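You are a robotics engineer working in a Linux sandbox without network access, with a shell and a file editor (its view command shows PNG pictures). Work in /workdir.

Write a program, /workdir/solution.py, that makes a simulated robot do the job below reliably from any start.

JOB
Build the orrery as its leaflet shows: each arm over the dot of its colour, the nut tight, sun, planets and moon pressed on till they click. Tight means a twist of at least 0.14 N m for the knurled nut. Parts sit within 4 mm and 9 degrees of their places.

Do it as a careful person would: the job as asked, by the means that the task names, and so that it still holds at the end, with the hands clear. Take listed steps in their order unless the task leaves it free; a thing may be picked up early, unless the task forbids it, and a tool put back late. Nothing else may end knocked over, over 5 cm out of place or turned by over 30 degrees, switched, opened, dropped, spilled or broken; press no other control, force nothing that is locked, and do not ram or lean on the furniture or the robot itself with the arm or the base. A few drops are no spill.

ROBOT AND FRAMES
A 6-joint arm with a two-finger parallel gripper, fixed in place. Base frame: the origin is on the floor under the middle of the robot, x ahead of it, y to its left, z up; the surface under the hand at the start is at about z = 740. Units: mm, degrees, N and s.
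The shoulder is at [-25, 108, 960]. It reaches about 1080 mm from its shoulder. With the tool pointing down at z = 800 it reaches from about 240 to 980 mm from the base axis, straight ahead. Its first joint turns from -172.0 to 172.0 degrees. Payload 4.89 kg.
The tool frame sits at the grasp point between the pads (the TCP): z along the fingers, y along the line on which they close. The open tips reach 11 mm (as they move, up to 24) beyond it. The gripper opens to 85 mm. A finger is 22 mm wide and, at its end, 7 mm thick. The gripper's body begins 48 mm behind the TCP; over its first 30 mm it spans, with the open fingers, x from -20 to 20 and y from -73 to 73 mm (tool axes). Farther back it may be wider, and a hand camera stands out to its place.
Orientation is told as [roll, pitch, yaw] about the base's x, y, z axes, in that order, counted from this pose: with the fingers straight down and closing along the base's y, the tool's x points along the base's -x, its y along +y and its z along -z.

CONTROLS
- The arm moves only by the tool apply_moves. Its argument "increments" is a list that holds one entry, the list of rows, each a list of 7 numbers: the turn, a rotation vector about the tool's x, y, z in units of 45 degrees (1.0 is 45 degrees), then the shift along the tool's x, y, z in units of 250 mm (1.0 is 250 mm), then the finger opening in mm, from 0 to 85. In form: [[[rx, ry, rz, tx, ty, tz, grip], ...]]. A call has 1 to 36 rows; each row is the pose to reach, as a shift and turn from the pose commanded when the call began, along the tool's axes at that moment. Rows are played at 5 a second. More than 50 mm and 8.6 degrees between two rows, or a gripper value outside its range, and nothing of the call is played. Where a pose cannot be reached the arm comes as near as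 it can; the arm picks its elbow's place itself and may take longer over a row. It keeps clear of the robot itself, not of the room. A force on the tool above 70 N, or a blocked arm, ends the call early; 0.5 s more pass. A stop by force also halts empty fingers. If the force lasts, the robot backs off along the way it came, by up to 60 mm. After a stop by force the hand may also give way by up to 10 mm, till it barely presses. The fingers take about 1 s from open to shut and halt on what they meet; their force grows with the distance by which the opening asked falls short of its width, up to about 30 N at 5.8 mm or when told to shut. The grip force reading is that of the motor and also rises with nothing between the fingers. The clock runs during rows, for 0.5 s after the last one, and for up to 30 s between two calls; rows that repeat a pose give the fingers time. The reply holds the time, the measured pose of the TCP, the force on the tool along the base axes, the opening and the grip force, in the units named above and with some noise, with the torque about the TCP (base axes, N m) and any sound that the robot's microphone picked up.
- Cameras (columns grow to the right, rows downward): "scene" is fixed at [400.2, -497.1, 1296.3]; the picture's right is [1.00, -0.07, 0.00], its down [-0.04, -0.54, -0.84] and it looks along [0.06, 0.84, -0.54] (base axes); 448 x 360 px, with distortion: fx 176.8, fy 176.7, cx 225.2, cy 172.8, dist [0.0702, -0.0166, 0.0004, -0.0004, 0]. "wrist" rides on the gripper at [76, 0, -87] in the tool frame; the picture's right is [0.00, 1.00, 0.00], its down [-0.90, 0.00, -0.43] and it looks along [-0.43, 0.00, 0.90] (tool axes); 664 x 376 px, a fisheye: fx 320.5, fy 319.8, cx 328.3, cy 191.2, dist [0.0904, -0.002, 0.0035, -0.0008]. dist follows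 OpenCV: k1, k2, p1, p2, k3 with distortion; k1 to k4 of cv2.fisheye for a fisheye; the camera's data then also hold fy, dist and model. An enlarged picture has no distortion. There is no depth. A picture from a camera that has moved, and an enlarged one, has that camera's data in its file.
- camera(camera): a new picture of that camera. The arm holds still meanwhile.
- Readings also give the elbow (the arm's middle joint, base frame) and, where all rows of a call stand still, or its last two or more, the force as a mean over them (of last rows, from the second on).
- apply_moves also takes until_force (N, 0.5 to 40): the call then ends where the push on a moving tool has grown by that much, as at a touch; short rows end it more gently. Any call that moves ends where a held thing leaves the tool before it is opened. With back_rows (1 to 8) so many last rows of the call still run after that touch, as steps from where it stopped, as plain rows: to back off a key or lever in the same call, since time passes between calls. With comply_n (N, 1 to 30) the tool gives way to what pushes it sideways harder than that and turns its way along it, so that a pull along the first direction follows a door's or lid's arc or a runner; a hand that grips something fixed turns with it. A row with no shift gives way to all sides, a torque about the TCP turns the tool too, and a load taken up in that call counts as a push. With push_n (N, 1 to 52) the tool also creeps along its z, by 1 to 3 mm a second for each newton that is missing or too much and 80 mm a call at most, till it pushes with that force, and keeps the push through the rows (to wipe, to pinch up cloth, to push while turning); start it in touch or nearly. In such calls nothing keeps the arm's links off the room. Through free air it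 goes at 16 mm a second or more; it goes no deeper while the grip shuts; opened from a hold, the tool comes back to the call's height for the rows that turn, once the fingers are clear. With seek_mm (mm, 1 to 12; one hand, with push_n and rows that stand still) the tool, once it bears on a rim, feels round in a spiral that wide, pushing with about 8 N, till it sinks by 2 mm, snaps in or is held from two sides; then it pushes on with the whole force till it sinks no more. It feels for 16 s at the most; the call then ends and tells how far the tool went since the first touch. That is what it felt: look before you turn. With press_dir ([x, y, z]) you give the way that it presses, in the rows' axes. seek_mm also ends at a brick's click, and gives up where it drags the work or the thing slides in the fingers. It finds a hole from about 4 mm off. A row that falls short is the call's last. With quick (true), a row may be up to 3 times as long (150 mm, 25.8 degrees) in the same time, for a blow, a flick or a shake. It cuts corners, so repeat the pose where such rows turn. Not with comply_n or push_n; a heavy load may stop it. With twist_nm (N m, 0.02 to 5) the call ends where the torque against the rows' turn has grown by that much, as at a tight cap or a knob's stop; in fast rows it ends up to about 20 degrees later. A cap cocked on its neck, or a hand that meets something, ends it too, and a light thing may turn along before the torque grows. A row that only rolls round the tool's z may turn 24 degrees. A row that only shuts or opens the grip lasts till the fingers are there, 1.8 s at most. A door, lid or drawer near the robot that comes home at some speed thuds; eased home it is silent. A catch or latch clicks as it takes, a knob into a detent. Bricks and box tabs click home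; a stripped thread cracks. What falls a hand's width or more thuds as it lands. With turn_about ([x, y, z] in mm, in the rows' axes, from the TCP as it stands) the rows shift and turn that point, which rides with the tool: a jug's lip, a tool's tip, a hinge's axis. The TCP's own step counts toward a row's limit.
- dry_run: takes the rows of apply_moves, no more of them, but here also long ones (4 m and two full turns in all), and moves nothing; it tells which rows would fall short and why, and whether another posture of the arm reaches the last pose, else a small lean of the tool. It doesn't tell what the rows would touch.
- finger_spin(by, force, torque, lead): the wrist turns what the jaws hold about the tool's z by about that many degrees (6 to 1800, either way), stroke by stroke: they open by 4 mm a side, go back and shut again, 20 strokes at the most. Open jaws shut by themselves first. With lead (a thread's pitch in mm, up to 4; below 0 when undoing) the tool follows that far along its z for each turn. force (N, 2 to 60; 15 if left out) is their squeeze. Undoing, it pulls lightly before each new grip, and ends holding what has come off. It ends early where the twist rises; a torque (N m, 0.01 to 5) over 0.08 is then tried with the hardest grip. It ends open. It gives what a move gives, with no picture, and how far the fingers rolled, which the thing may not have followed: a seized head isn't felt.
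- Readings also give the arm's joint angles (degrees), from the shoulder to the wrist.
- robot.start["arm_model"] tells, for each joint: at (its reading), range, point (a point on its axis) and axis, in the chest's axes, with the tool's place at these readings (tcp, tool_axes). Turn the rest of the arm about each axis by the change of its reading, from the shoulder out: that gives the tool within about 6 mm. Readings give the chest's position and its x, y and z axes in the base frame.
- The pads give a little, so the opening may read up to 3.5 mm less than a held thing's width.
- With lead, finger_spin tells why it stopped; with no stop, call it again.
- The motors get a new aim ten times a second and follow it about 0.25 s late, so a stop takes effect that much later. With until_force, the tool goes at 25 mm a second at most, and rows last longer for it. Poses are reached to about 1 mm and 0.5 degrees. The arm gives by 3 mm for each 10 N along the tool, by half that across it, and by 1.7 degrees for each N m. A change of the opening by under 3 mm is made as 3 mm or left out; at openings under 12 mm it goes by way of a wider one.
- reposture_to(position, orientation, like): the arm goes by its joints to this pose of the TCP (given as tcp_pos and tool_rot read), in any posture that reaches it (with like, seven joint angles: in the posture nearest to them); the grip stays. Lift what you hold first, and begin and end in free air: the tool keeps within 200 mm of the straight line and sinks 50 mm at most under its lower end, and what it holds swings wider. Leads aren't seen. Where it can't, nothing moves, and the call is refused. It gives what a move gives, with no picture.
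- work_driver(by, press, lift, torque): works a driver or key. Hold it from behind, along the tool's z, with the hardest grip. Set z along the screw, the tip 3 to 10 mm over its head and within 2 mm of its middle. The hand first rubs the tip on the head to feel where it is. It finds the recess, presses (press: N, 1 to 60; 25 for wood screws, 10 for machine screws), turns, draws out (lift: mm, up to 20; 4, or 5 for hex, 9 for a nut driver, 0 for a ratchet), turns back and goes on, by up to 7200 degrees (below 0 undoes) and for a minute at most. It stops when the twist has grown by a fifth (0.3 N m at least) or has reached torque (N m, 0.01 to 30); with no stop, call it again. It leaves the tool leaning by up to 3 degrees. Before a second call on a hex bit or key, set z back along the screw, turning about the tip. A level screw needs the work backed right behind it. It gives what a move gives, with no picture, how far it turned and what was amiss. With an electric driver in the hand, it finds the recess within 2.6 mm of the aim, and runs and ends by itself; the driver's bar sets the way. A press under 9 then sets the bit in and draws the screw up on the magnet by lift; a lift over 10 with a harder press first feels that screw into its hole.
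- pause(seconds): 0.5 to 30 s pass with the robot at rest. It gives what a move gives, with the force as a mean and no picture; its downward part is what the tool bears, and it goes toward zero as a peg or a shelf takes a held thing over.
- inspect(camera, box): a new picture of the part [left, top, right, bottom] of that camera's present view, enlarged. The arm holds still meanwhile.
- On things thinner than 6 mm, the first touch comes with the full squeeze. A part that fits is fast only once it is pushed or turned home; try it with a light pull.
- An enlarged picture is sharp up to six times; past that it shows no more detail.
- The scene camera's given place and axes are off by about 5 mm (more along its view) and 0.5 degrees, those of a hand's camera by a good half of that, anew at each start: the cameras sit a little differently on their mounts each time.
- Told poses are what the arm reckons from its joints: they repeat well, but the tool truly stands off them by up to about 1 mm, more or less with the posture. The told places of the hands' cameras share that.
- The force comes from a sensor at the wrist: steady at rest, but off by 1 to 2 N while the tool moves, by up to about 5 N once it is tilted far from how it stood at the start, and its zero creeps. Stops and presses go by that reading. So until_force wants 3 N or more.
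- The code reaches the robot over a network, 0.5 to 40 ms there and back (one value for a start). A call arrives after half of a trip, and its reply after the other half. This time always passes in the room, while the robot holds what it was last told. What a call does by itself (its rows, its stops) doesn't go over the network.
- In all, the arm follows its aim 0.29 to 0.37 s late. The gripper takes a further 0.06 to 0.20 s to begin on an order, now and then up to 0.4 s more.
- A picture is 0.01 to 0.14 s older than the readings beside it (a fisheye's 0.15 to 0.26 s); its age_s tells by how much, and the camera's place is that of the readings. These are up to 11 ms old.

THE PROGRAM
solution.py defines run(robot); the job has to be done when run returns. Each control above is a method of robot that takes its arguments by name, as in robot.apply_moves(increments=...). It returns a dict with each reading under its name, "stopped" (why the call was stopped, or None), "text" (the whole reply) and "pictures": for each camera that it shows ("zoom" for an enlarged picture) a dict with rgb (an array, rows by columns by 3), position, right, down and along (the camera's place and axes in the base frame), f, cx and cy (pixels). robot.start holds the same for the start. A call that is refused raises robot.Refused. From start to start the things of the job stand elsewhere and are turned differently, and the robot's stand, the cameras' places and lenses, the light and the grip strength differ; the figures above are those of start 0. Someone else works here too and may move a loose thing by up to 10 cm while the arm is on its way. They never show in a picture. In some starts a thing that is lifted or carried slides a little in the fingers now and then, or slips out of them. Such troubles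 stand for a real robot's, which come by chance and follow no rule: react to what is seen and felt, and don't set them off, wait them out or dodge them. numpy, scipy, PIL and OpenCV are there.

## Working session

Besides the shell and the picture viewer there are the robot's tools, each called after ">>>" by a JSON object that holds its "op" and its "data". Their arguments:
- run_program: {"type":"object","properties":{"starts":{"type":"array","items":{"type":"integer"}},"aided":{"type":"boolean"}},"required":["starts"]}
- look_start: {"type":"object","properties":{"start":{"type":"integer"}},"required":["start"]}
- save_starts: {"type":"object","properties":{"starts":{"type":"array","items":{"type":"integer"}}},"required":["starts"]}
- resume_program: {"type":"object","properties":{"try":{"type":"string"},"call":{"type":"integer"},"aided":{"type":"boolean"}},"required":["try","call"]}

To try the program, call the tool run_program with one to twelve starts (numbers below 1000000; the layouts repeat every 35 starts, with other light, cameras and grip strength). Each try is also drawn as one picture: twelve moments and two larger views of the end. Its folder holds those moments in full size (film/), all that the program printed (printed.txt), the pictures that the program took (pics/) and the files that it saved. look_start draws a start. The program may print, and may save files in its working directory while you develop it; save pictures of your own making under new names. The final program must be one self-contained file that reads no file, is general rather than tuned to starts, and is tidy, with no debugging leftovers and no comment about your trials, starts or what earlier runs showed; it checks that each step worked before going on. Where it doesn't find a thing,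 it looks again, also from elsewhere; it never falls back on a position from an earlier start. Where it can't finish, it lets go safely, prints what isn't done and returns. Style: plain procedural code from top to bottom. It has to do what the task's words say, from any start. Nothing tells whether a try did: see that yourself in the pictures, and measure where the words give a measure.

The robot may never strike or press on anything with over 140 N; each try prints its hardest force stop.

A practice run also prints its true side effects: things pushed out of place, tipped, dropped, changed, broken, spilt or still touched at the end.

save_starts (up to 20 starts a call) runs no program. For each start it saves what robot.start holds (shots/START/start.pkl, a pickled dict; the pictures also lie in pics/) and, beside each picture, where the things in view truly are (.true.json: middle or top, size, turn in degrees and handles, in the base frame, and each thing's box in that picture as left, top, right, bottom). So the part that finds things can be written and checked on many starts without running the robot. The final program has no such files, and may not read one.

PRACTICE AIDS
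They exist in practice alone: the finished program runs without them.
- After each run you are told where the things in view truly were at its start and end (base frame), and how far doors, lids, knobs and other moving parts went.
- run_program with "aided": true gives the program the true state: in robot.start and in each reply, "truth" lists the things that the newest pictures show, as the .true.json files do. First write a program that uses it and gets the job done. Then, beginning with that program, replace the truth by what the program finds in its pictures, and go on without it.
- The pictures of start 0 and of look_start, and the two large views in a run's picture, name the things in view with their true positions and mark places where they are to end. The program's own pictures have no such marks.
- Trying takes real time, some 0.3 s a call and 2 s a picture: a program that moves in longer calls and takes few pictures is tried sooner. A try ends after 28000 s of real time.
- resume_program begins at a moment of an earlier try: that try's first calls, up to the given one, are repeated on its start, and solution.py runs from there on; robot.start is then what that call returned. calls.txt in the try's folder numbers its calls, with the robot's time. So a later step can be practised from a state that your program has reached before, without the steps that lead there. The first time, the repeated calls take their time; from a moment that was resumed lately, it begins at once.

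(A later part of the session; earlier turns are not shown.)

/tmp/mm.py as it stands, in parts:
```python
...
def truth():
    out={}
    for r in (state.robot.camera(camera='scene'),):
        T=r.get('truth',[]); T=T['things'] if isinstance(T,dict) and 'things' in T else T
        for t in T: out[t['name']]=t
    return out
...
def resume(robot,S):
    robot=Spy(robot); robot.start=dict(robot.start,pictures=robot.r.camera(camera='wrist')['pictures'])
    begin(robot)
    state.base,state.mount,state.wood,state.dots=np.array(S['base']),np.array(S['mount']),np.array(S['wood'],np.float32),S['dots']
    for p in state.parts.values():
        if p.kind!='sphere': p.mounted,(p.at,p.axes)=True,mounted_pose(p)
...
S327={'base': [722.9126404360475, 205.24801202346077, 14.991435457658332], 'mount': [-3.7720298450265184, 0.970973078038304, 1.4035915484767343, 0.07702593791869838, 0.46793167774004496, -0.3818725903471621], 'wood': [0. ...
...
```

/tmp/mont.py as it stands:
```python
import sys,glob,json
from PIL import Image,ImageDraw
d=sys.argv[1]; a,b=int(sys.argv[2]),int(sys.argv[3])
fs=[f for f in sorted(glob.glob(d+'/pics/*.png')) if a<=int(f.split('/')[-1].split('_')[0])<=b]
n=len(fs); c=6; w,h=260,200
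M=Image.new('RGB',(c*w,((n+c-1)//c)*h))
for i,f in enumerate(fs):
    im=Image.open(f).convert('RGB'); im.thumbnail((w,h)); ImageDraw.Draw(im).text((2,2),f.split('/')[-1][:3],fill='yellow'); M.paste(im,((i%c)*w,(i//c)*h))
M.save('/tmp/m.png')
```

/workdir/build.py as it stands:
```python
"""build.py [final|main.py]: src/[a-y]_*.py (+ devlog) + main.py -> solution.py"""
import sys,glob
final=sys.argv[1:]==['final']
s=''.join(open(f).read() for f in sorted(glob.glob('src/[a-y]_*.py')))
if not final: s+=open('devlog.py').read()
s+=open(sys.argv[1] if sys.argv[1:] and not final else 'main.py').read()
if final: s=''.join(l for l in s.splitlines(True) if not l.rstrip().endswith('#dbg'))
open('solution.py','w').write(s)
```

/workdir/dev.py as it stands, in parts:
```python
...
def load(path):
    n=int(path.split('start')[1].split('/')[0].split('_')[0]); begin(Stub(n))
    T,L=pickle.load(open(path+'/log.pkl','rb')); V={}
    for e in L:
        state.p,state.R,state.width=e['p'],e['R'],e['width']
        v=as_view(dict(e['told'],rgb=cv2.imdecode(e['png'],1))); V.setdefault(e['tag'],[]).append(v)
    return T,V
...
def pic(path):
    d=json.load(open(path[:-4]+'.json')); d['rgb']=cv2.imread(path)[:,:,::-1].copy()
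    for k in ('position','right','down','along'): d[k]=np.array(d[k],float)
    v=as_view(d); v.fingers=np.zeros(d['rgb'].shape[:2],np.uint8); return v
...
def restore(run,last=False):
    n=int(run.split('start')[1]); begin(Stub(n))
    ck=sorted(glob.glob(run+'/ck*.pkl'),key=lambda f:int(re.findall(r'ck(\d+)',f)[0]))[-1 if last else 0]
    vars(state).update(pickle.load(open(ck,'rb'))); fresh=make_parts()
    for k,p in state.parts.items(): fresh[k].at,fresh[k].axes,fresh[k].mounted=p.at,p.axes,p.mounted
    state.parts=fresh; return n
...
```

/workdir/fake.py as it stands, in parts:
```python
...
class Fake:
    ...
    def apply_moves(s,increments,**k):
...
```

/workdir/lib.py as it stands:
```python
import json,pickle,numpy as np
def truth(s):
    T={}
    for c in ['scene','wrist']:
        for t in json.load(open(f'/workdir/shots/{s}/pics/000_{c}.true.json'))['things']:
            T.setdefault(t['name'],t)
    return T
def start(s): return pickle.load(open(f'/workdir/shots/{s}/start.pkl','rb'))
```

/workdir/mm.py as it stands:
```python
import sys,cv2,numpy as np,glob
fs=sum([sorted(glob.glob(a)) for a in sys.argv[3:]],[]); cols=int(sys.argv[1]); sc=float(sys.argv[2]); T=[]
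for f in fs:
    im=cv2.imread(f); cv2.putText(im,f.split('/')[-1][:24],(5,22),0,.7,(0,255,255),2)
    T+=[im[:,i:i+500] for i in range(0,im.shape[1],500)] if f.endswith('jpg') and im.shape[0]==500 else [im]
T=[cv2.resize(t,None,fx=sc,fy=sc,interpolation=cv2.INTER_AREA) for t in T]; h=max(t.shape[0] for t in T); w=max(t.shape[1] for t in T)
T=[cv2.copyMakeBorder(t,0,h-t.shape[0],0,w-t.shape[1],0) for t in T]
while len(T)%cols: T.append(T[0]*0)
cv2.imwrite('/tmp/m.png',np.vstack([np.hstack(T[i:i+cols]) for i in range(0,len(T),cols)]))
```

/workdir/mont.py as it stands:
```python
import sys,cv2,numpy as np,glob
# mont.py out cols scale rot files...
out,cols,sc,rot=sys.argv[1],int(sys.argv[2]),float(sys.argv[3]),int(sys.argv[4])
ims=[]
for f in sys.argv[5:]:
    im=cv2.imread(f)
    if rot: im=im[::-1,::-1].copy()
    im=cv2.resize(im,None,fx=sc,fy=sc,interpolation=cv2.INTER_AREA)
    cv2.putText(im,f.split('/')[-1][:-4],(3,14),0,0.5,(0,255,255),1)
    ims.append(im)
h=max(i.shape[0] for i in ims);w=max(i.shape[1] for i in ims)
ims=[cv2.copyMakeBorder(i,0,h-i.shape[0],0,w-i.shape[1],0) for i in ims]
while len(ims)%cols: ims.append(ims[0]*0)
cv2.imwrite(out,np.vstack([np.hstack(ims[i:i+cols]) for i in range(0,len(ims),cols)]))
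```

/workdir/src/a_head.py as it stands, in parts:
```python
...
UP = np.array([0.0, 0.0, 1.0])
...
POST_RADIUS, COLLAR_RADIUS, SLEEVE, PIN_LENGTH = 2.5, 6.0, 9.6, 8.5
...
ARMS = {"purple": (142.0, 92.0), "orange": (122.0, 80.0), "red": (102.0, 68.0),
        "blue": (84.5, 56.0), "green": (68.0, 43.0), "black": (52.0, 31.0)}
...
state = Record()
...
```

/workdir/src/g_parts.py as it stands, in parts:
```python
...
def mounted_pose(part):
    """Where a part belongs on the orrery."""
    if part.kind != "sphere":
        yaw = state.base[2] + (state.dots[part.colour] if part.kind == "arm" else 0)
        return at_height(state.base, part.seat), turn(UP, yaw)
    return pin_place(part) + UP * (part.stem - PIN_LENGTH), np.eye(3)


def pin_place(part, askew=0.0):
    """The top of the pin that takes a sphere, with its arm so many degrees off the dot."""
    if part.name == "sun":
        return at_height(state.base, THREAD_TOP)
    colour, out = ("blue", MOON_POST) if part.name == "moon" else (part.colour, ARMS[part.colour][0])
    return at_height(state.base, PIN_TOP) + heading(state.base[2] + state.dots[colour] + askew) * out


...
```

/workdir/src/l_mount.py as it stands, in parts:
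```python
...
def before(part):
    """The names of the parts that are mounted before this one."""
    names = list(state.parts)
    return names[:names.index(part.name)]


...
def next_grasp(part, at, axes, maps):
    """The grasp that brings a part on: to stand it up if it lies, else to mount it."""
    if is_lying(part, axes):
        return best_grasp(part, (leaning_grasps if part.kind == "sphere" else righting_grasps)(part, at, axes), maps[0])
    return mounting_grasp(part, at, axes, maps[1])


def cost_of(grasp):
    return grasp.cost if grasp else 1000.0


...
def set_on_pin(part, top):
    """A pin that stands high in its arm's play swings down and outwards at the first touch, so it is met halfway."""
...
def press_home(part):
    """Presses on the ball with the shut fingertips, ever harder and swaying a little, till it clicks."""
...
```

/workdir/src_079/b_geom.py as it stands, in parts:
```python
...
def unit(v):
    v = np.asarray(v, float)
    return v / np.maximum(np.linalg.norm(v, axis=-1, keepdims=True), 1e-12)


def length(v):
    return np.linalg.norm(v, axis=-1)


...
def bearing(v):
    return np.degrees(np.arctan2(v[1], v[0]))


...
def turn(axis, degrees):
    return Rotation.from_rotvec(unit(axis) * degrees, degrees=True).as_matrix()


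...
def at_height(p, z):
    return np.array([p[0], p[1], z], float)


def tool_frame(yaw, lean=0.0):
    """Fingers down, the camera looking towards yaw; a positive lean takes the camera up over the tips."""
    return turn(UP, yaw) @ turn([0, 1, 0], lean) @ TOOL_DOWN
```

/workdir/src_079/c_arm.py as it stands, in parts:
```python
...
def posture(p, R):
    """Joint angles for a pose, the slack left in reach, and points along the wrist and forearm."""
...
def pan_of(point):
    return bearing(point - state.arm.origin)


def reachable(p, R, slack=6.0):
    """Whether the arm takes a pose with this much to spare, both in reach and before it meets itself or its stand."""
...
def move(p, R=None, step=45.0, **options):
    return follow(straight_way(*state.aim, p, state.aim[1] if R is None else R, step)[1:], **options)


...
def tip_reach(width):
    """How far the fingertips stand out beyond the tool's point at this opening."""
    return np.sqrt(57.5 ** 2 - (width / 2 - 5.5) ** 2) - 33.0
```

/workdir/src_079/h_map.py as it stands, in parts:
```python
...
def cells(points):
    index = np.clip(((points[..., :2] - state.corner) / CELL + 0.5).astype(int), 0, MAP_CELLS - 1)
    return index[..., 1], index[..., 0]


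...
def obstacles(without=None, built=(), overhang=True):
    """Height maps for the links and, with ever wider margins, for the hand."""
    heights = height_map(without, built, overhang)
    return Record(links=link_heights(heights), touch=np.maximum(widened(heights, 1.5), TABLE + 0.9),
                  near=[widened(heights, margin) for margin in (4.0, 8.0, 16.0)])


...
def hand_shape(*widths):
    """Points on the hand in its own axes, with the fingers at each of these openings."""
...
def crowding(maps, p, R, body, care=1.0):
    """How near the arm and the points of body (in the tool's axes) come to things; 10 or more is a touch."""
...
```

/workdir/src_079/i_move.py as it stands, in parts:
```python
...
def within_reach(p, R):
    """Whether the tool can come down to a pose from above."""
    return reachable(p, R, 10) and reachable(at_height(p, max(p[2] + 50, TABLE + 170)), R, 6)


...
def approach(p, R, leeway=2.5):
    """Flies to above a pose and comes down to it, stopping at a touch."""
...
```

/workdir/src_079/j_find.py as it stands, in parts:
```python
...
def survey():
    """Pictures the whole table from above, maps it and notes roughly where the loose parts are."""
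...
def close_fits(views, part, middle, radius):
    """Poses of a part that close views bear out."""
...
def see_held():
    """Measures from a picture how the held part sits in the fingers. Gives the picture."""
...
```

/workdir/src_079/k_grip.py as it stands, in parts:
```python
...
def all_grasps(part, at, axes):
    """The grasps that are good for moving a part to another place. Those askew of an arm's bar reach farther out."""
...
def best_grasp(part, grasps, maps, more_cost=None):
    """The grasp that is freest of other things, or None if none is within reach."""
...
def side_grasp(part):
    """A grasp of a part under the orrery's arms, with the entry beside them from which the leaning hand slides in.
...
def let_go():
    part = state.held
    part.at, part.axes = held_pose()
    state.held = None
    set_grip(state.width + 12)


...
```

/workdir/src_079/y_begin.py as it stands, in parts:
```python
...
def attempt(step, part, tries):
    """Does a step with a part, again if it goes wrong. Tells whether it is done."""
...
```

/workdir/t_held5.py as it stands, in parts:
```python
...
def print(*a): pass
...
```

```bash
cd /workdir && cat > t_c.py <<'E'
from dev import *
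restore('runs/083_start327')
run='runs/079_start327'
part=state.parts['moon']; part.mounted=False; state.held=None
for a,b in ((658,660),(667,670),(677,679),(683,685)):
    views=[pic(f'{run}/pics/{n}_zoom.png') for n in (a,b)]
    for at,axes in close_fits(views,part,np.array([781,273,746.]),50):
        print(a,at,axes[:,2],length(at[:2]-state.base[:2]),bearing(at-at_height(state.base,0)),bearing(axes[:,2]))
        if a==658: part.at,part.axes=at,axes
        break
def show(t,g):
    if g is None: print(t,None); return
    print(t,'%.1f'%g.cost,g.p,'z',g.R[:,2],'x',g.R[:,0],'w %.1f'%g.width,g.opening,getattr(g,'entry',''))
for i in range(4):
    t=time.time()
    maps = obstacles(part), obstacles(part, before(part))
    g=next_grasp(part, part.at, part.axes, maps); show('next',g)
    e=best_grasp(part, all_grasps(part, part.at, part.axes), maps[0]); show('easy',e)
    s=side_grasp(part); show('side',s)
    body=hand_shape(round(e.width),round(e.opening)); pts=e.p+body@e.R.T
    d=maps[0].touch[cells(pts)]-pts[:,2]
    print('  touch',(d>0).sum(),d.max(),body[d>0][:8].tolist(),time.time()-t)
    part.failed.append((e.p,e.R))
pickle.dump((part.at,part.axes),open('/tmp/moon327.pkl','wb'))
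E
python3 t_c.py; python3 /tmp/mont.py runs/079_start327 652 691
```

```text
658 [777.82 275.94 744.8 ] [-0.89  0.45  0.03] 89.51409004093252 52.163637822615215 153.12254701416998
667 [777.81 275.78 744.54] [-0.92  0.39 -0.08] 89.37906257160326 52.10837822561293 156.7029159022407
677 [777.5  276.01 744.78] [-0.89  0.44  0.09] 89.37143246183325 52.354190574367564 153.72310660887274
683 [777.58 276.09 745.12] [-0.89  0.45  0.05] 89.48365598781609 52.34326705352628 153.00595215122019
next 167.5 [765.12 282.38 763.53] z [ 0.76 -0.38 -0.53] x [ 0.47 -0.24  0.85] w 12.0 18.0 
easy 37.0 [784.25 280.72 765.8 ] z [ 0.  0. -1.] x [0.21 0.98 0.  ] w 22.6 33.61505075831971 
side None
  touch 123 22.43827366377195 [[-11.0, -19.0, 5.186099709632238], [-11.0, -19.0, 8.986099709632235], [-11.0, -19.0, 12.786099709632236], [-11.0, -19.0, 16.586099709632236], [-11.0, -19.0, 20.386099709632234], [-11.0, -19.0, 24.186099709632238], [-11.0, -18.5, 3.3289568524893802], [-11.0, -18.5, 6.757528281060807]] 1.802941083908081
next 167.5 [765.12 282.38 763.53] z [ 0.76 -0.38 -0.53] x [ 0.47 -0.24  0.85] w 12.0 18.0 
easy 37.4 [779.84 274.92 767.81] z [ 0.23 -0.12 -0.97] x [-0.86  0.44 -0.26] w 12.0 18.0 
side None
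  touch 199 33.87195942565006 [[20.0, 25.0, -19.672183825727526], [20.0, 25.0, -13.606620590873028], [22.0, 47.05555555555556, -88.0], [22.0, 47.05555555555556, -81.33333333333333], [22.0, 53.77777777777778, -88.0], [22.0, 53.77777777777778, -81.33333333333333], [11.0, -9.75, 1.6978260458602001], [11.0, -9.75, 5.497826045860201]] 1.7327501773834229
next 167.5 [765.12 282.38 763.53] z [ 0.76 -0.38 -0.53] x [ 0.47 -0.24  0.85] w 12.0 18.0 
easy 38.5 [779.84 274.92 767.81] z [ 0.23 -0.12 -0.97] x [ 0.86 -0.44  0.26] w 12.0 18.0 
side None
  touch 208 33.87195942565006 [[-11.0, 9.75, 1.6978260458602001], [-11.0, 9.75, 5.497826045860201], [-11.0, 9.75, 9.297826045860198], [-11.0, 9.75, 13.097826045860199], [-11.0, 9.75, 16.8978260458602], [-11.0, 9.75, 20.697826045860197], [-11.0, 9.75, 24.4978260458602], [-11.0, 13.5, 1.6978260458602001]] 1.7608799934387207
next 167.5 [765.12 282.38 763.53] z [ 0.76 -0.38 -0.53] x [ 0.47 -0.24  0.85] w 12.0 18.0 
easy 42.0 [784.25 280.72 765.8 ] z [ 0.  0. -1.] x [0.21 0.98 0.  ] w 22.6 33.61505075831971 
side None
  touch 123 22.43827366377195 [[-11.0, -19.0, 5.186099709632238], [-11.0, -19.0, 8.986099709632235], [-11.0, -19.0, 12.786099709632236], [-11.0, -19.0, 16.586099709632236], [-11.0, -19.0, 20.386099709632234], [-11.0, -19.0, 24.186099709632238], [-11.0, -18.5, 3.3289568524893802], [-11.0, -18.5, 6.757528281060807]] 1.7805485725402832
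```

View /tmp/m.png

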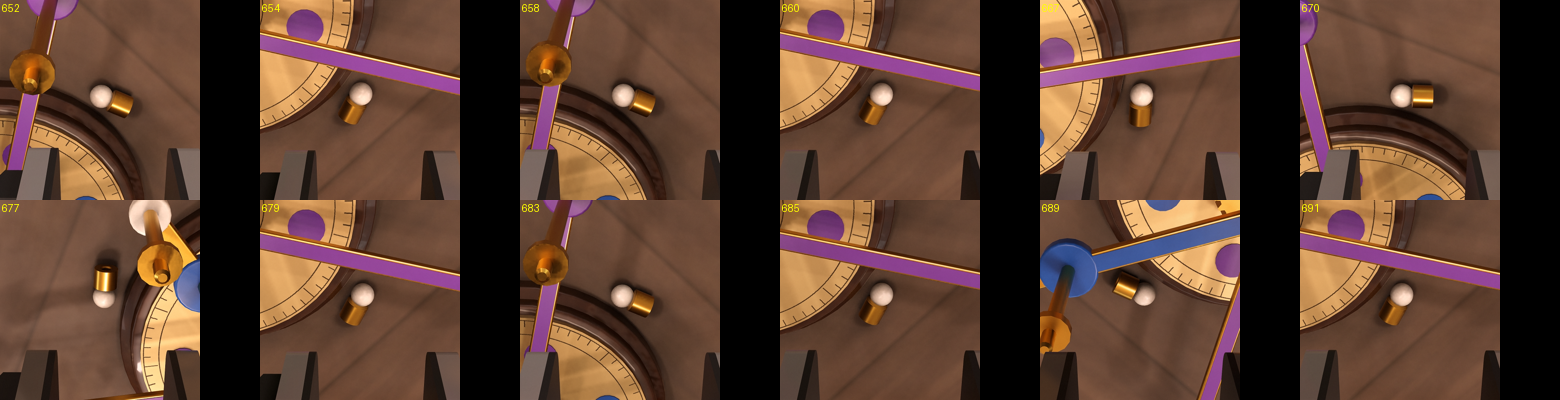

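```bash
cd /workdir && grep -n "BASE_SHAPE =" -A3 src/*.py | cut -c1-200; grep -n "def hand_boxes" -A14 src/*.py | cut -d- -f3-; cat > t_d.py <<'E'
from dev import *
from multiprocessing import Pool
restore('runs/083_start327')
part=state.parts['moon']; part.mounted=False; state.held=None
at0,axes0=pickle.load(open('/tmp/moon327.pkl','rb'))
c=at_height(state.base,0)
def job(a):
    ang,dr=a
    T=turn(UP,ang); part.at=c+T@(at0-c); out=unit(at_height(part.at,0)-c); part.at=part.at+out*dr; part.axes=T@axes0
    maps = obstacles(part), obstacles(part, before(part))
    g=next_grasp(part, part.at, part.axes, maps)
    e=best_grasp(part, all_grasps(part, part.at, part.axes), maps[0])
    s=side_grasp(part)
    hand=hand_shape(0)
    best=min((max(crowding(maps[0],part.at+UP*(part.radius+11*abs(np.sin(np.radians(lean))))+out*d-R[:,2]*tip_reach(0),R,hand) for d in (-5,15)),yaw,lean) for yaw in range(0,360,15) for lean in (0,15,-15) for R in [tool_frame(yaw,lean)] if within_reach(part.at+UP*30,R))
    return ang,dr,round(cost_of(g),1),round(cost_of(e),1),round(cost_of(s),1),np.round(best,1)
with Pool(4) as P:
    for r in P.map(job,[(a,d) for a in (-45,-30,-15,0,10,25,45,60,120,180,240,290) for d in (-5,0,8,20)]): print(*r)
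E
time python3 t_d.py
```

```text
src/h_map.py:7:BASE_SHAPE = np.vstack([drum(BASE_RADIUS, TABLE, DIAL), drum(20, DIAL, SEAT), drum(3, SEAT, THREAD_TOP)])
src/h_map.py-8-
src/h_map.py-9-
src/h_map.py-10-def cells(points):
src/e_fit.py:137:def hand_boxes(width):
    """The hand as boxes in its own axes, for the finger on the +y side and the middle: (low, high) corners."""
    half, tip = width / 2, tip_reach(width)
    return [([-11, half, tip - 38], [11, half + 7.5, tip]),
            ([-11, half + 7, tip - 38], [11, half + 12, tip - 14]),
            ([-14, half - 1, tip - 52], [14, half + 30, tip - 36]),
            ([-20, min(half, 8), -80], [20, half + 16, tip - 50 if width < 30 else -48]),
            ([-20, half - 2, -50], [20, half + 16, tip - 38])]


def finger_mask(view):
    """Where the fingers are in a picture."""
    if not hasattr(view, "fingers"):
        view.fingers = np.zeros(view.rgb.shape[:2], np.uint8)
        for mirror in ([1, 1, 1], [1, -1, 1]):
-45 -5 410.0 103.5 1118.5 [112.3 285.   15. ]
-45 0 414.7 99.5 57.4 [106.7 285.   15. ]
-45 8 449.4 99.4 293.1 [ 83.8 285.   15. ]
-45 20 366.5 62.6 16.3 [ 53.6 285.   15. ]
-30 -5 331.4 116.1 159.0 [121. 120.  15.]
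-30 0 333.0 121.2 385.0 [119.5 120.   15. ]
-30 8 341.1 114.0 51.4 [102.4 105.   15. ]
-30 20 316.2 74.4 11.0 [ 66.4 105.   15. ]
-15 -5 194.7 43.7 261.6 [20.9 90.  15. ]
-15 0 275.4 37.1 281.3 [18.4 90.  15. ]
-15 8 318.5 27.6 62.9 [ 15.9 270.  -15. ]
-15 20 379.4 22.4 30.0 [  6.7 270.  -15. ]
0 -5 201.6 44.3 1000.0 [ 21.8 255.  -15. ]
0 0 167.5 37.0 1000.0 [ 20.4 345.    0. ]
0 8 156.5 27.0 1000.0 [ 16.7 330.    0. ]
0 20 148.6 18.6 1000.0 [ 16.6 345.    0. ]
10 -5 195.4 63.3 635.8 [31.8 15.  15. ]
10 0 200.5 55.8 1000.0 [ 27.4 165.  -15. ]
10 8 251.3 62.8 1000.0 [ 29.9 150.  -15. ]
10 20 252.2 37.8 1000.0 [ 26.6 345.   15. ]
25 -5 172.1 45.6 69.5 [ 77.9 315.  -15. ]
25 0 162.3 44.7 58.2 [ 71.5   0.  -15. ]
25 8 149.3 43.9 46.7 [ 66. 180.  15.]
25 20 131.3 53.4 19.5 [ 75.3  15.  -15. ]
45 -5 1000.0 36.5 45.0 [ 22.8 255.  -15. ]
45 0 1000.0 30.8 37.9 [ 19.9 300.  -15. ]
45 8 1000.0 23.7 14.1 [17.7 15.   0. ]
45 20 1000.0 7.3 6.4 [  5.2 135.   15. ]
60 -5 217.8 32.4 38.5 [ 24.7 105.   15. ]
60 0 176.5 25.9 33.0 [ 20.4 120.   15. ]
60 8 111.5 11.3 8.1 [ 16.2 120.   15. ]
60 20 43.4 6.0 5.7 [  0.5 315.  -15. ]
120 -5 231.9 37.2 42.2 [ 28.7 345.  -15. ]
120 0 209.9 29.6 36.1 [ 23.8 150.   15. ]
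120 8 171.2 14.2 12.9 [ 16.6 150.   15. ]
120 20 133.1 5.7 5.2 [  1.7 330.  -15. ]
180 -5 113.6 29.2 41.6 [ 18.9 255.   15. ]
180 0 77.4 24.7 36.4 [ 16.8 255.   15. ]
180 8 46.0 7.3 23.0 [  5.1  60.  -15. ]
180 20 23.0 4.9 5.7 [  0.4  75.  -15. ]
240 -5 151.4 37.1 58.8 [ 23.8 255.   15. ]
240 0 149.8 30.6 52.9 [ 19.8 255.   15. ]
240 8 146.8 24.7 36.3 [ 15.5 255.   15. ]
240 20 125.8 11.3 12.8 [  1.4  75.  -15. ]
290 -5 225.0 48.8 1000.0 [ 25.5 120.  -15. ]
290 0 226.2 41.6 1000.0 [ 23.1 120.    0. ]
290 8 216.7 30.7 1000.0 [ 18.9 300.    0. ]
290 20 181.6 25.3 1000.0 [19.  0. 15.]
real	0m46.728s
user	1m29.058s
sys	0m0.972s
```

```bash
cd /workdir && grep -h -A2 "TELL" runs/0[4-7]*/log.txt | cut -c1-330 | tail -60; cat > t_f.py <<'E'
import json,glob
f=sorted(glob.glob('shots/0/pics/*.true.json')+glob.glob('shots/0/*.true.json'))
T=json.load(open(f[-1])); T=T['things'] if isinstance(T,dict) and 'things' in T else T
for t in T:
    if any(k in t['name'] for k in ('moon','blue','base')): print(t)
E
python3 t_f.py
```

```text
--
321 TELL squared red planet base [644.0, 356.0, 812.0] -45.00 nut [[863.0, 875.0], 165.0, 0] gear [[780.0, 790.0], 0]
321    arms purple 0/0/836 orange 0/1/841 red 0/1/849 blue -1/2/853 green -1/0/860 black -1/0/866
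321     black [-0.3 -0.4  0.8]=1.0 green [0.7 0.1 0.8]=1.1 moon [ 1.7 -1.9 -3.2]=4.1 blue [ 1.2 -0.9 -2.7]=3.1 red [ 0.6 -1.8  1.8]=2.6 orange [ 2.2 -0.8 -2.2]=3.2 purple [ 1.3  0.5 -0.2]=1.4 
323 TELL after 30 s base [644.0, 356.0, 812.0] -45.00 nut [[863.0, 875.0], 165.0, 0] gear [[780.0, 790.0], 0]
323    arms purple 0/0/836 orange 0/1/841 red 0/1/849 blue -1/2/853 green -1/0/860 black -1/0/866
323     black [-0.3 -0.4  0.8]=1.0 green [0.7 0.1 0.8]=1.1 moon [ 1.7 -1.9 -3.2]=4.1 blue [ 1.2 -0.9 -2.7]=3.1 red [ 0.6 -1.8  1.8]=2.6 orange [ 2.2 -0.8 -2.2]=3.2 purple [ 1.3  0.5 -0.2]=1.4 
--
327 TELL nudged base [644.0, 356.0, 812.0] -45.00 nut [[863.0, 875.0], 165.0, 0] gear [[780.0, 790.0], 0]
327    arms purple 0/0/836 orange 0/1/841 red 0/1/848 blue -1/1/853 green -1/0/860 black -1/0/866
327     black [-0.3 -0.4  0.8]=1.0 green [ 0.7  0.1 -0.2]=0.7 moon [ 1.7 -0.9 -2.2]=2.9 blue [ 1.2 -0.9 -1.7]=2.3 red [ 0.6 -1.8  0.8]=2.0 orange [ 1.2 -0.8 -1.2]=1.8 purple [ 0.3 -0.5 -0.2]=0.6 
329 TELL after 10 s base [644.0, 356.0, 812.0] -45.00 nut [[863.0, 875.0], 165.0, 0] gear [[780.0, 790.0], 0]
329    arms purple 0/0/836 orange 0/1/841 red 0/1/848 blue -1/1/853 green -1/0/860 black -1/0/866
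329     black [-0.3 -0.4  0.8]=1.0 green [ 0.7  0.1 -0.2]=0.7 moon [ 1.7 -0.9 -2.2]=2.9 blue [ 1.2 -0.9 -1.7]=2.3 red [ 0.6 -1.8  0.8]=2.0 orange [ 1.2 -0.8 -1.2]=1.8 purple [ 0.3 -0.5 -0.2]=0.6 
331 TELL after 30 s base [644.0, 356.0, 812.0] -45.00 nut [[863.0, 875.0], 165.0, 0] gear [[780.0, 790.0], 0]
331    arms purple 0/0/836 orange 0/1/841 red 0/1/848 blue -1/1/853 green -1/0/860 black -1/0/866
331     black [-0.3 -0.4  0.8]=1.0 green [ 0.7  0.1 -0.2]=0.7 moon [ 1.7 -0.9 -2.2]=2.9 blue [ 1.2 -0.9 -1.7]=2.3 red [ 0.6 -1.8  0.8]=2.0 orange [ 1.2 -0.8 -1.2]=1.8 purple [ 0.3 -0.5 -0.2]=0.6 
333 TELL after 30 s base [644.0, 356.0, 812.0] -45.00 nut [[863.0, 875.0], 165.0, 0] gear [[780.0, 790.0], 0]
333    arms purple 0/0/836 orange 0/1/841 red 0/1/848 blue -1/1/853 green -1/0/860 black -1/0/866
333     black [-0.3 -0.4  0.8]=1.0 green [ 0.7  0.1 -0.2]=0.7 moon [ 1.7 -0.9 -2.2]=2.9 blue [ 1.2 -0.9 -1.7]=2.3 red [ 0.6 -1.8  0.8]=2.0 orange [ 1.2 -0.8 -1.2]=1.8 purple [ 0.3 -0.5 -0.2]=0.6 
--
196 TELL swung orange base [644.0, 357.0, 812.0] -45.00 nut [[863.0, 875.0], 167.0, 0] gear [[780.0, 790.0], 0]
196    arms purple 0/0/836 orange 3/0/842 red 3/0/848 blue 2/2/852 green 2/1/860 black -1/0/866
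196     black [-0.3  0.6  0.8]=1.0 green [-1.3 -0.9 -0.2]=1.6 moon [-0.3  5.1 -3.2]=6.0 blue [ 0.2  4.1 -2.7]=4.9 red [ 1.6 -4.8  0.8]=5.1 
--
239 TELL swung purple base [644.0, 356.0, 812.0] -45.00 nut [[863.0, 875.0], 166.0, 0] gear [[780.0, 790.0], 0]
239    arms purple -4/1/836 orange -1/2/840 red -1/2/849 blue -1/2/853 green -1/1/861 black -1/1/866
239     black [-0.3 -0.4 -0.2]=0.6 green [0.7 0.1 1.8]=1.9 moon [ 1.7 -2.9 -2.2]=4.0 blue [ 1.2 -2.9 -1.7]=3.6 red [ 0.6 -0.8  2.8]=3.0 orange [ 0.2 -3.8 -4.2]=5.7 
--
303 TELL mounted base [644.0, 356.0, 812.0] -45.00 nut [[863.0, 875.0], 165.0, 0] gear [[780.0, 790.0], 0]
303    arms purple -3/1/835 orange 0/2/841 red 0/2/850 blue 0/2/852 green 0/0/861 black 0/0/866
303     black [-0.3 -0.4  0.8]=1.0 green [-0.3  0.1  0.8]=0.9 moon [ 1.7 -0.9 -3.2]=3.7 blue [ 1.2 -0.9 -2.7]=3.1 red [ 1.6 -1.8  2.8]=3.7 orange [ 2.2 -0.8 -3.2]=3.9 purple [ 8.3 -1.5 -1.2]=8.5 
309 TELL centred purple base [644.0, 356.0, 812.0] -45.00 nut [[863.0, 875.0], 165.0, 0] gear [[780.0, 790.0], 0]
309    arms purple -1/1/835 orange 2/1/841 red 2/1/849 blue 2/2/852 green 2/0/860 black 1/0/866
309     black [ 1.7 -0.4  0.8]=1.9 green [-2.3 -1.9  0.8]=3.1 moon [-0.3  4.1 -3.2]=5.2 blue [ 0.2  3.1 -2.7]=4.1 red [ 2.6 -4.8  1.8]=5.7 orange [ 4.2  3.2 -1.2]=5.4 purple [ 1.3  0.5 -1.2]=1.9 
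315 TELL centred orange base [644.0, 356.0, 812.0] -45.00 nut [[863.0, 875.0], 165.0, 0] gear [[780.0, 790.0], 0]
315    arms purple -1/0/836 orange 0/1/841 red 0/1/849 blue 0/2/853 green 0/0/860 black 1/0/866
315     black [ 0.7 -0.4  0.8]=1.1 green [-0.3  0.1  0.8]=0.9 moon [ 0.7  0.1 -2.2]=2.3 blue [ 1.2  0.1 -1.7]=2.1 red [ 0.6 -1.8  1.8]=2.6 orange [ 1.2 -0.8 -2.2]=2.6 purple [ 1.3 -0.5 -0.2]=1.4 
321 TELL centred red base [644.0, 356.0, 812.0] -45.00 nut [[863.0, 875.0], 165.0, 0] gear [[780.0, 790.0], 0]
321    arms purple -1/0/836 orange 0/1/841 red -1/1/849 blue -1/2/853 green -1/0/860 black 0/0/866
321     black [ 0.7 -0.4  0.8]=1.1 green [-0.3  0.1  0.8]=0.9 moon [ 1.7 -0.9 -3.2]=3.7 blue [ 1.2 -0.9 -1.7]=2.3 red [0.6 0.2 1.8]=1.9 orange [ 1.2 -0.8 -2.2]=2.6 purple [ 2.3 -0.5 -0.2]=2.4 
327 TELL centred blue base [644.0, 356.0, 812.0] -45.00 nut [[863.0, 875.0], 165.0, 0] gear [[780.0, 790.0], 0]
327    arms purple -1/0/836 orange 0/1/841 red -1/1/849 blue -1/2/853 green 0/0/860 black 0/0/866
327     black [ 0.7 -0.4  0.8]=1.1 green [-0.3  0.1  0.8]=0.9 moon [ 1.7 -0.9 -3.2]=3.7 blue [ 1.2 -0.9 -1.7]=2.3 red [0.6 0.2 1.8]=1.9 orange [ 1.2 -0.8 -2.2]=2.6 purple [ 2.3 -0.5 -0.2]=2.4 
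333 TELL centred green base [644.0, 356.0, 812.0] -45.00 nut [[863.0, 875.0], 165.0, 0] gear [[780.0, 790.0], 0]
333    arms purple -1/0/836 orange 0/1/841 red -1/1/849 blue -1/2/853 green 0/0/860 black 0/0/866
333     black [ 0.7 -0.4  0.8]=1.1 green [-0.3  0.1  0.8]=0.9 moon [ 1.7 -0.9 -3.2]=3.7 blue [ 1.2 -0.9 -1.7]=2.3 red [0.6 0.2 1.8]=1.9 orange [ 1.2 -0.8 -2.2]=2.6 purple [ 2.3 -0.5 -0.2]=2.4 
339 TELL centred black base [644.0, 356.0, 812.0] -45.00 nut [[863.0, 875.0], 165.0, 0] gear [[780.0, 790.0], 0]
339    arms purple -1/0/836 orange 0/1/841 red -1/1/849 blue -1/2/853 green 0/0/860 black 0/0/866
339     black [ 0.7 -0.4  0.8]=1.1 green [-0.3  0.1  0.8]=0.9 moon [ 1.7 -0.9 -3.2]=3.7 blue [ 1.2 -0.9 -1.7]=2.3 red [0.6 0.2 1.8]=1.9 orange [ 1.2 -0.8 -2.2]=2.6 purple [ 2.3 -0.5 -0.2]=2.4 
344 TELL end base [644.0, 356.0, 812.0] -45.00 nut [[863.0, 875.0], 165.0, 0] gear [[780.0, 790.0], 0]
344    arms purple -1/0/836 orange 0/1/841 red 0/1/848 blue 0/2/853 green 0/0/860 black 1/0/866
344     black [ 0.7 -0.4  0.8]=1.1 green [-0.3  0.1  0.8]=0.9 moon [ 0.7  1.1 -3.2]=3.4 blue [ 1.2  0.1 -1.7]=2.1 red [ 0.6 -0.8  0.8]=1.3 orange [ 1.2 -0.8 -1.2]=1.8 purple [ 1.3 -0.5 -0.2]=1.4 
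--
291 TELL mounted base [644.0, 356.0, 812.0] -45.00 nut [[863.0, 875.0], 165.0, 0] gear [[780.0, 790.0], 0]
291    arms purple -1/1/835 orange 0/2/841 red -1/2/850 blue -2/2/853 green 0/0/861 black -1/0/866
291     black [-0.3 -0.4  0.8]=1.0 green [0.7 0.1 0.8]=1.1 moon [ 2.7 -3.9 -3.2]=5.7 blue [ 2.2 -2.9 -1.7]=4.0 red [ 1.6 -0.8  2.8]=3.3 orange [ 2.2 -0.8 -3.2]=3.9 purple [ 4.3 -0.5 -1.2]=4.5 
326 TELL end base [644.0, 356.0, 812.0] -45.00 nut [[863.0, 875.0], 165.0, 0] gear [[780.0, 790.0], 0]
326    arms purple 0/0/836 orange 0/1/841 red 0/1/848 blue -1/2/853 green 0/0/860 black -1/0/866
326     black [-0.3 -0.4  0.8]=1.0 green [-0.3 -0.9  0.8]=1.3 moon [ 1.7 -0.9 -3.2]=3.7 blue [ 1.2 -0.9 -1.7]=2.3 red [ 0.6 -0.8  0.8]=1.3 orange [ 1.2  0.2 -1.2]=1.7 purple [ 0.3 -0.5 -0.2]=0.6 
{'name': 'orrery base', 'centre': [776.0, 249.0, 812.0], 'size': [156.0, 156.0, 145.0], 'yaw': -34.0, 'tilt': 0, 'foot_top_z': [740.0, 885.0], 'box': [205, 251, 254, 317]}
{'name': 'blue arm', 'centre': [634.0, 429.0, 768.0], 'size': [136.0, 26.0, 56.0], 'yaw': 21.0, 'tilt': 0, 'foot_top_z': [740.0, 796.0], 'box': [281, 184, 321, 270]}
{'name': 'blue planet', 'centre': [1033.0, 84.0, 761.0], 'size': [21.0, 20.0, 30.0], 'yaw': -141.0, 'tilt': 76, 'foot_top_z': [747.0, 774.0]}
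```

```bash
cd /workdir && cat > m_lev.py <<'E'
import re
def fine(tag):
    T=truth(); s=''
    for n in ('white moon','blue planet','orange planet','red planet','purple planet','green planet','black planet'):
        if n in T:
            p=state.parts[n.replace('white ','')]; b=np.array(T['orrery base']['centre'])
            d=np.array(T[n]['centre'])-(pin_place(p)+UP*(p.radius+4.7-PIN_LENGTH))+[state.base[0]-721.4,state.base[1]-205.0,0]
            s+='%s %s=%.1f '%(n.split()[0][:3],d,length(d))
    print('F',tag,s,T.get('white moon',{}).get('foot_top_z'),T['orrery base']['centre'])
def touch(planet,force):
    at = mounted_pose(planet)[0]
    p, R = at + UP * (planet.radius + tip_reach(0)), tool_frame(pan_of(at))
    state.grip = 0.0
    approach(p + UP * 16, R)
    move(p - UP * 20, R, step=3, until_force=force); print('force',state.force,state.p-p)
    move(p + UP * 40, step=6)
def shove(planet,force):
    at = mounted_pose(planet)[0]; out=unit(at_height(at,0)-at_height(state.base,0))
    R=tool_frame(bearing(out)+90)
    if abs(posture(at,R).joints[5])>170 or not reachable(at,R): R=tool_frame(bearing(out)-90)
    p=at+out*(planet.radius+7.5)+UP*(tip_reach(0)-5)
    state.grip=0.0
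    approach(p+out*9,R)
    move(p-out*8,R,step=1.5,until_force=force); print('Shove',state.force,(state.p-p)@out)
    move(p+out*9,step=3); move(state.p+UP*40)
def run(robot):
    r=robot.apply_moves(increments=[[[0,0,0,0,0,0,0]]*2])
    robot.start.update({k:v for k,v in r.items() if k!='pictures'})
    resume(robot,S327); P=state.parts; part=P['moon']
    state.grip=0.0
    for n in ('black planet','green planet'): P[n].mounted,(P[n].at,P[n].axes)=True,mounted_pose(P[n])
    top=np.array([834.1430890659194, 236.75265075653672, 885.2656926716677])
    state.held=part; part.at,part.axes=top+UP*(part.stem+15),np.eye(3)
    state.hold=state.R.T@(part.at-state.p),state.R.T
    see_held(); top=top+[-0.98,-0.74,0]
    state.heard=''
    set_on_pin(part,top); let_go()
    if 'snap' not in state.heard: press_home(part)
    print('Heard',state.heard)
    part.mounted, (part.at, part.axes) = True, mounted_pose(part)
    survey()
    for p in P.values():
        if not p.mounted: attempt(mount_sphere,p,3)
    fine('mounted')
    for planet in (state.parts[f"{colour} planet"] for colour in ARMS): attempt(centre_arm, planet, 2)
    fine('centred')
    touch(P['red planet'],6); fine('red 6')
    touch(P['black planet'],6); fine('black 6')
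    touch(P['green planet'],6); fine('green 6')
    touch(P['red planet'],10); fine('red 10')
    touch(P['red planet'],14); fine('red 14')
    touch(P['black planet'],14); fine('black 14')
    touch(P['green planet'],14); fine('green 14')
    state.robot.pause(seconds=30); fine('wait')
    touch(P['moon'],6); fine('reset'); touch(P['red planet'],6); fine('red 6')
    shove(P['moon'],5); fine('shove 5')
    shove(P['moon'],9); fine('shove 9')
    state.robot.pause(seconds=30); fine('wait')
    for l in open('log.txt'):
        if re.search('take|see pin|eased|seek',l): builtins.print(l[:50].strip())
E
cat m_common.py m_lev.py > /tmp/mm.py; python3 build.py /tmp/mm.py
```

```text
(no output)
```

>>> {"op": "resume_program", "data": {"try": "079_start327", "call": 568, "aided": true}}

```text
start 327: the program ran to its end; ended at 2140 s after 276 calls; force stops 0; side effects: none; picture: runs/084_start327/film.png
truly, at the start (base frame, mm): orrery base middle [721.0, 205.0, 812.0], turned -45.0 degrees; gear wheel middle [594.0, 25.0, 745.0], turned 41.0 degrees; purple arm middle [594.0, 320.0, 786.0], turned 50.0 degrees; orange arm middle [664.0, 471.0, 780.0], turned -7.0 degrees; red arm middle [525.0, 533.0, 774.0], turned 2.0 degrees; blue arm middle [533.0, 361.0, 768.0], turned 33.0 degrees; green arm middle [620.0, 141.0, 762.0], turned 123.0 degrees; black arm middle [500.0, 167.0, 756.0], turned 166.0 degrees; purple planet middle [855.0, 5.0, 767.0], turned -49.0 degrees; orange planet middle [671.0, 63.0, 753.0], turned -40.0 degrees; red planet middle [648.0, 276.0, 747.0], turned -58.0 degrees; blue planet middle [881.0, 104.0, 761.0], turned -51.0 degrees; white moon middle [712.0, 365.0, 746.0], turned 167.0 degrees; green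 planet middle [602.0, 7.0, 757.0], turned 116.0 degrees; knurled nut middle [870.0, 210.0, 746.0], turned -131.0 degrees; yellow sun middle [1012.0, 51.0, 756.0], turned -28.0 degrees
truly, at the end (base frame, mm): orrery base middle [721.0, 205.0, 812.0], turned -45.0 degrees; gear wheel middle [721.0, 205.0, 785.0], turned -106.0 degrees; purple arm middle [740.0, 272.0, 836.0], turned 74.0 degrees; orange arm middle [764.0, 163.0, 841.0], turned -44.0 degrees; red arm middle [674.0, 191.0, 848.0], turned -164.0 degrees; blue arm middle [775.0, 219.0, 852.0], turned 15.0 degrees; green arm middle [698.0, 228.0, 860.0], turned 135.0 degrees; black arm middle [715.0, 181.0, 866.0], turned -105.0 degrees; purple planet middle [760.0, 342.0, 889.0], turned 10.0 degrees; orange planet middle [809.0, 119.0, 892.0], turned -68.0 degrees; red planet middle [624.0, 176.0, 887.0], turned -171.0 degrees; blue planet middle [804.0, 227.0, 886.0], turned 167.0 degrees; white moon middle [835.0, 235.0, 881.0], turned 7.0 degrees; green planet middle [673.0, 253.0, 889.0], turned -18.0 degrees; black planet middle [708.0, 155.0, 886.0], turned 119.0 degrees; knurled nut middle [721.0, 205.0, 869.0], turned 148.0 degrees
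1.  -0.9 -0.7]=1.5 ora [ 0.3 -1.7 -1.2]=2.1 red [ 1.1 -1.6  0.8]=2.1 pur [ 1.8 -0.2 -0.2]=1.8 gre [ 0.7 -0.1  0.8]=1.1 bla [ 0.1 -0.8 -1.2]=1.4  [872.0, 894.0] [721.0, 205.0, 812.0]
249 F green 14 whi [ 0.5 -0.  -1.2]=1.3 blu [-0.   0.1 -0.7]=0.7 ora [ 0.3 -0.7 -0.2]=0.8 red [ 0.1 -0.6  0.8]=1.0 pur [ 1.8 -0.2 -0.2]=1.8 gre [-0.3  0.9 -1.2]=1.5 bla [ 0.1  0.2 -0.2]=0.3  [872.0, 894.0] [721.0, 205.0, 812.0]
251 F wait whi [ 0.5 -0.  -1.2]=1.3 blu [-0.   0.1 -0.7]=0.7 ora [ 0.3 -0.7 -0.2]=0.8 red [ 0.1 -0.6  0.8]=1.0 pur [ 1.8 -0.2 -0.2]=1.8 gre [-0.3  0.9 -1.2]=1.5 bla [ 0.1  0.2 -0.2]=0.3  [872.0, 894.0] [721.0, 205.0, 812.0]
256 F reset whi [ 1.5 -0.  -3.2]=3.6 blu [ 1.   0.1 -2.7]=2.9 ora [ 1.3 -0.7 -1.2]=1.9 red [ 1.1 -1.6  1.8]=2.7 pur [ 1.8 -0.2 -0.2]=1.8 gre [ 0.7  0.9 -0.2]=1.2 bla [0.1 0.2 0.8]=0.8  [870.0, 892.0] [721.0, 205.0, 812.0]
260 F red 6 whi [ 1.5 -0.  -3.2]=3.6 blu [ 1.   0.1 -1.7]=2.0 ora [ 0.3 -0.7 -1.2]=1.4 red [ 1.1 -1.6  0.8]=2.1 pur [ 1.8 -0.2 -0.2]=1.8 gre [ 0.7  0.9 -0.2]=1.2 bla [0.1 0.2 0.8]=0.8  [871.0, 892.0] [721.0, 205.0, 812.0]
263 Shove [ 1.7 -1.4  0.5] 1.28
266 F shove 5 whi [ 1.5 -0.  -3.2]=3.6 blu [ 1.   0.1 -2.7]=2.9 ora [ 1.3  0.3 -1.2]=1.8 red [ 1.1 -2.6  0.8]=3.0 pur [ 1.8 -0.2 -0.2]=1.8 gre [ 0.7 -0.1 -0.2]=0.7 bla [0.1 0.2 0.8]=0.8  [870.0, 892.0] [721.0, 205.0, 812.0]
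269 Shove [ 3.5 -1.7  0.5] 0.25
272 F shove 9 whi [ 1.5 -0.  -3.2]=3.6 blu [ 1.   0.1 -2.7]=2.9 ora [ 1.3  0.3 -1.2]=1.8 red [ 1.1 -2.6  0.8]=3.0 pur [ 1.8 -0.2 -0.2]=1.8 gre [-0.3 -0.1  0.8]=0.9 bla [0.1 0.2 0.8]=0.8  [870.0, 892.0] [721.0, 205.0, 812.0]
274 F wait whi [ 1.5 -0.  -3.2]=3.6 blu [ 1.   0.1 -2.7]=2.9 ora [ 1.3  0.3 -1.2]=1.8 red [ 1.1 -2.6  0.8]=3.0 pur [ 1.8 -0.2 -0.2]=1.8 gre [-0.3 -0.1  0.8]=0.9 bla [0.1 0.2 0.8]=0.8  [870.0, 892.0] [721.0, 205.0, 812.0]
5 eased [  2.4   0.1 -11.9] [ 5.  -0.1  3.5]
50 take blue planet cost 0.5 lean 0 32.00 [710.8 -
58 see pin 0.77 [ 0.5  0.3 -2.4]
65 eased [ 0.7 -0.1 -9.1] [ 4.  -0.6  3.1]
80 take red planet cost 0.2 lean 0 27.00 [495.1 25
88 see pin 0.74 [ 1.1 -0.2  4.7]
94 eased [ -2.   -0.2 -11.9] [-2.  -2.3  2.6]
109 take orange planet cost 0.1 lean 0 41.00 [664.
117 see pin 0.79 [0.2 0.  0.6]
123 eased [  1.   -1.2 -11.6] [ 3.8 -3.8  3. ]
137 take purple planet cost 0.4 lean 0 51.00 [770.
145 see pin 0.96 [1.3 0.2 0.9]
151 eased [  0.7   1.6 -12.1] [2.3 2.5 3.3]
167 take sun cost 0.0 lean 0 47.00 [723.3  24.  78
175 see pin 0.90 [-0.5 -0.2  2.5]
181 eased [  0.2  -0.3 -10.8] [ 2.2 -1.2  2.4]
```

```bash
cd /workdir && grep -E " F |force|Heard|: " runs/084_start327/log.txt | sed 's/ \[721.0, 205.0, 812.0\]//; s/  */ /g' | cut -c1-230 | head -24
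```

```text
13 Heard snap
190 F mounted whi [ 2.5 -2. -3.2]=4.6 blu [ 2. -1.9 -2.7]=3.8 ora [ 1.3 -0.7 -2.2]=2.7 red [2.1 0.4 3.8]=4.4 pur [ 4.8 -0.2 -1.2]=5.0 gre [0.7 0.9 0.8]=1.4 bla [-1.9 0.2 0.8]=2.1 [870.0, 892.0]
221 F centred whi [ 1.5 -1. -3.2]=3.7 blu [ 2. -0.9 -2.7]=3.5 ora [ 2.3 -0.7 -2.2]=3.3 red [ 2.1 -0.6 3.8]=4.4 pur [ 3.8 -0.2 -1.2]=4.0 gre [ 0.7 -0.1 0.8]=1.1 bla [0.1 0.2 0.8]=0.8 [870.0, 892.0]
223 force [ 1.7 -0.9 1.1] [-0.8 -0.2 -4.2]
225 F red 6 whi [ 1.5 -0. -3.2]=3.6 blu [ 1. 0.1 -1.7]=2.0 ora [-0.7 -1.7 -1.2]=2.2 red [ 0.1 -0.6 0.8]=1.0 pur [ 1.8 -0.2 -0.2]=1.8 gre [-0.3 -0.1 -0.2]=0.4 bla [0.1 0.2 0.8]=0.8 [871.0, 892.0]
227 force [ 1. -0.9 1.1] [ 0.7 -0.7 -2. ]
229 F black 6 whi [ 1.5 -1. -1.2]=2.2 blu [ 1. -0.9 -0.7]=1.5 ora [-0.7 -1.7 -1.2]=2.2 red [ 0.1 -0.6 0.8]=1.0 pur [ 1.8 -0.2 -0.2]=1.8 gre [-0.3 -0.1 -0.2]=0.4 bla [ 0.1 0.2 -0.2]=0.3 [872.0, 893.0]
231 force [ 0.2 -0.1 2. ] [ 0.1 1. -2.3]
233 F green 6 whi [ 1.5 -0. -2.2]=2.7 blu [ 1. 0.1 -1.7]=2.0 ora [-0.7 -1.7 -1.2]=2.2 red [ 0.1 -0.6 0.8]=1.0 pur [ 1.8 -0.2 -0.2]=1.8 gre [ 0.7 0.9 -0.2]=1.2 bla [0.1 0.2 0.8]=0.8 [871.0, 893.0]
235 force [ 1.8 -1.8 1.5] [-0.9 -0.4 -4.4]
237 F red 10 whi [ 1.5 -0. -2.2]=2.7 blu [ 1. 0.1 -1.7]=2.0 ora [ 0.3 -1.7 -1.2]=2.1 red [ 0.1 -1.6 0.8]=1.8 pur [ 1.8 -0.2 -0.2]=1.8 gre [ 0.7 -0.1 -0.2]=0.7 bla [0.1 0.2 0.8]=0.8 [871.0, 892.0]
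239 force [ 0.1 -2. 3.6] [-0.1 0. -5. ]
241 F red 14 whi [ 1.5 -0. -3.2]=3.6 blu [ 1. 0.1 -1.7]=2.0 ora [ 0.3 -1.7 -1.2]=2.1 red [ 0.1 -1.6 -0.2]=1.6 pur [ 1.8 -0.2 -0.2]=1.8 gre [ 0.7 -0.1 0.8]=1.1 bla [0.1 0.2 0.8]=0.8 [871.0, 892.0]
243 force [ 0.8 -0.8 2.7] [ 0.8 -0.8 -2.1]
245 F black 14 whi [ 0.5 -1. -1.2]=1.7 blu [ 1. -0.9 -0.7]=1.5 ora [ 0.3 -1.7 -1.2]=2.1 red [ 1.1 -1.6 0.8]=2.1 pur [ 1.8 -0.2 -0.2]=1.8 gre [ 0.7 -0.1 0.8]=1.1 bla [ 0.1 -0.8 -1.2]=1.4 [872.0, 894.0]
247 force [ 0.4 -0.9 3.2] [-0.3 0.9 -3. ]
249 F green 14 whi [ 0.5 -0. -1.2]=1.3 blu [-0. 0.1 -0.7]=0.7 ora [ 0.3 -0.7 -0.2]=0.8 red [ 0.1 -0.6 0.8]=1.0 pur [ 1.8 -0.2 -0.2]=1.8 gre [-0.3 0.9 -1.2]=1.5 bla [ 0.1 0.2 -0.2]=0.3 [872.0, 894.0]
251 F wait whi [ 0.5 -0. -1.2]=1.3 blu [-0. 0.1 -0.7]=0.7 ora [ 0.3 -0.7 -0.2]=0.8 red [ 0.1 -0.6 0.8]=1.0 pur [ 1.8 -0.2 -0.2]=1.8 gre [-0.3 0.9 -1.2]=1.5 bla [ 0.1 0.2 -0.2]=0.3 [872.0, 894.0]
254 force [ 0.7 -1.4 0.9] [ 0.5 0.5 -5. ]
256 F reset whi [ 1.5 -0. -3.2]=3.6 blu [ 1. 0.1 -2.7]=2.9 ora [ 1.3 -0.7 -1.2]=1.9 red [ 1.1 -1.6 1.8]=2.7 pur [ 1.8 -0.2 -0.2]=1.8 gre [ 0.7 0.9 -0.2]=1.2 bla [0.1 0.2 0.8]=0.8 [870.0, 892.0]
258 force [ 1.6 -1.8 1.5] [-0.8 0. -3.8]
260 F red 6 whi [ 1.5 -0. -3.2]=3.6 blu [ 1. 0.1 -1.7]=2.0 ora [ 0.3 -0.7 -1.2]=1.4 red [ 1.1 -1.6 0.8]=2.1 pur [ 1.8 -0.2 -0.2]=1.8 gre [ 0.7 0.9 -0.2]=1.2 bla [0.1 0.2 0.8]=0.8 [871.0, 892.0]
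266 F shove 5 whi [ 1.5 -0. -3.2]=3.6 blu [ 1. 0.1 -2.7]=2.9 ora [ 1.3 0.3 -1.2]=1.8 red [ 1.1 -2.6 0.8]=3.0 pur [ 1.8 -0.2 -0.2]=1.8 gre [ 0.7 -0.1 -0.2]=0.7 bla [0.1 0.2 0.8]=0.8 [870.0, 892.0]
272 F shove 9 whi [ 1.5 -0. -3.2]=3.6 blu [ 1. 0.1 -2.7]=2.9 ora [ 1.3 0.3 -1.2]=1.8 red [ 1.1 -2.6 0.8]=3.0 pur [ 1.8 -0.2 -0.2]=1.8 gre [-0.3 -0.1 0.8]=0.9 bla [0.1 0.2 0.8]=0.8 [870.0, 892.0]
```

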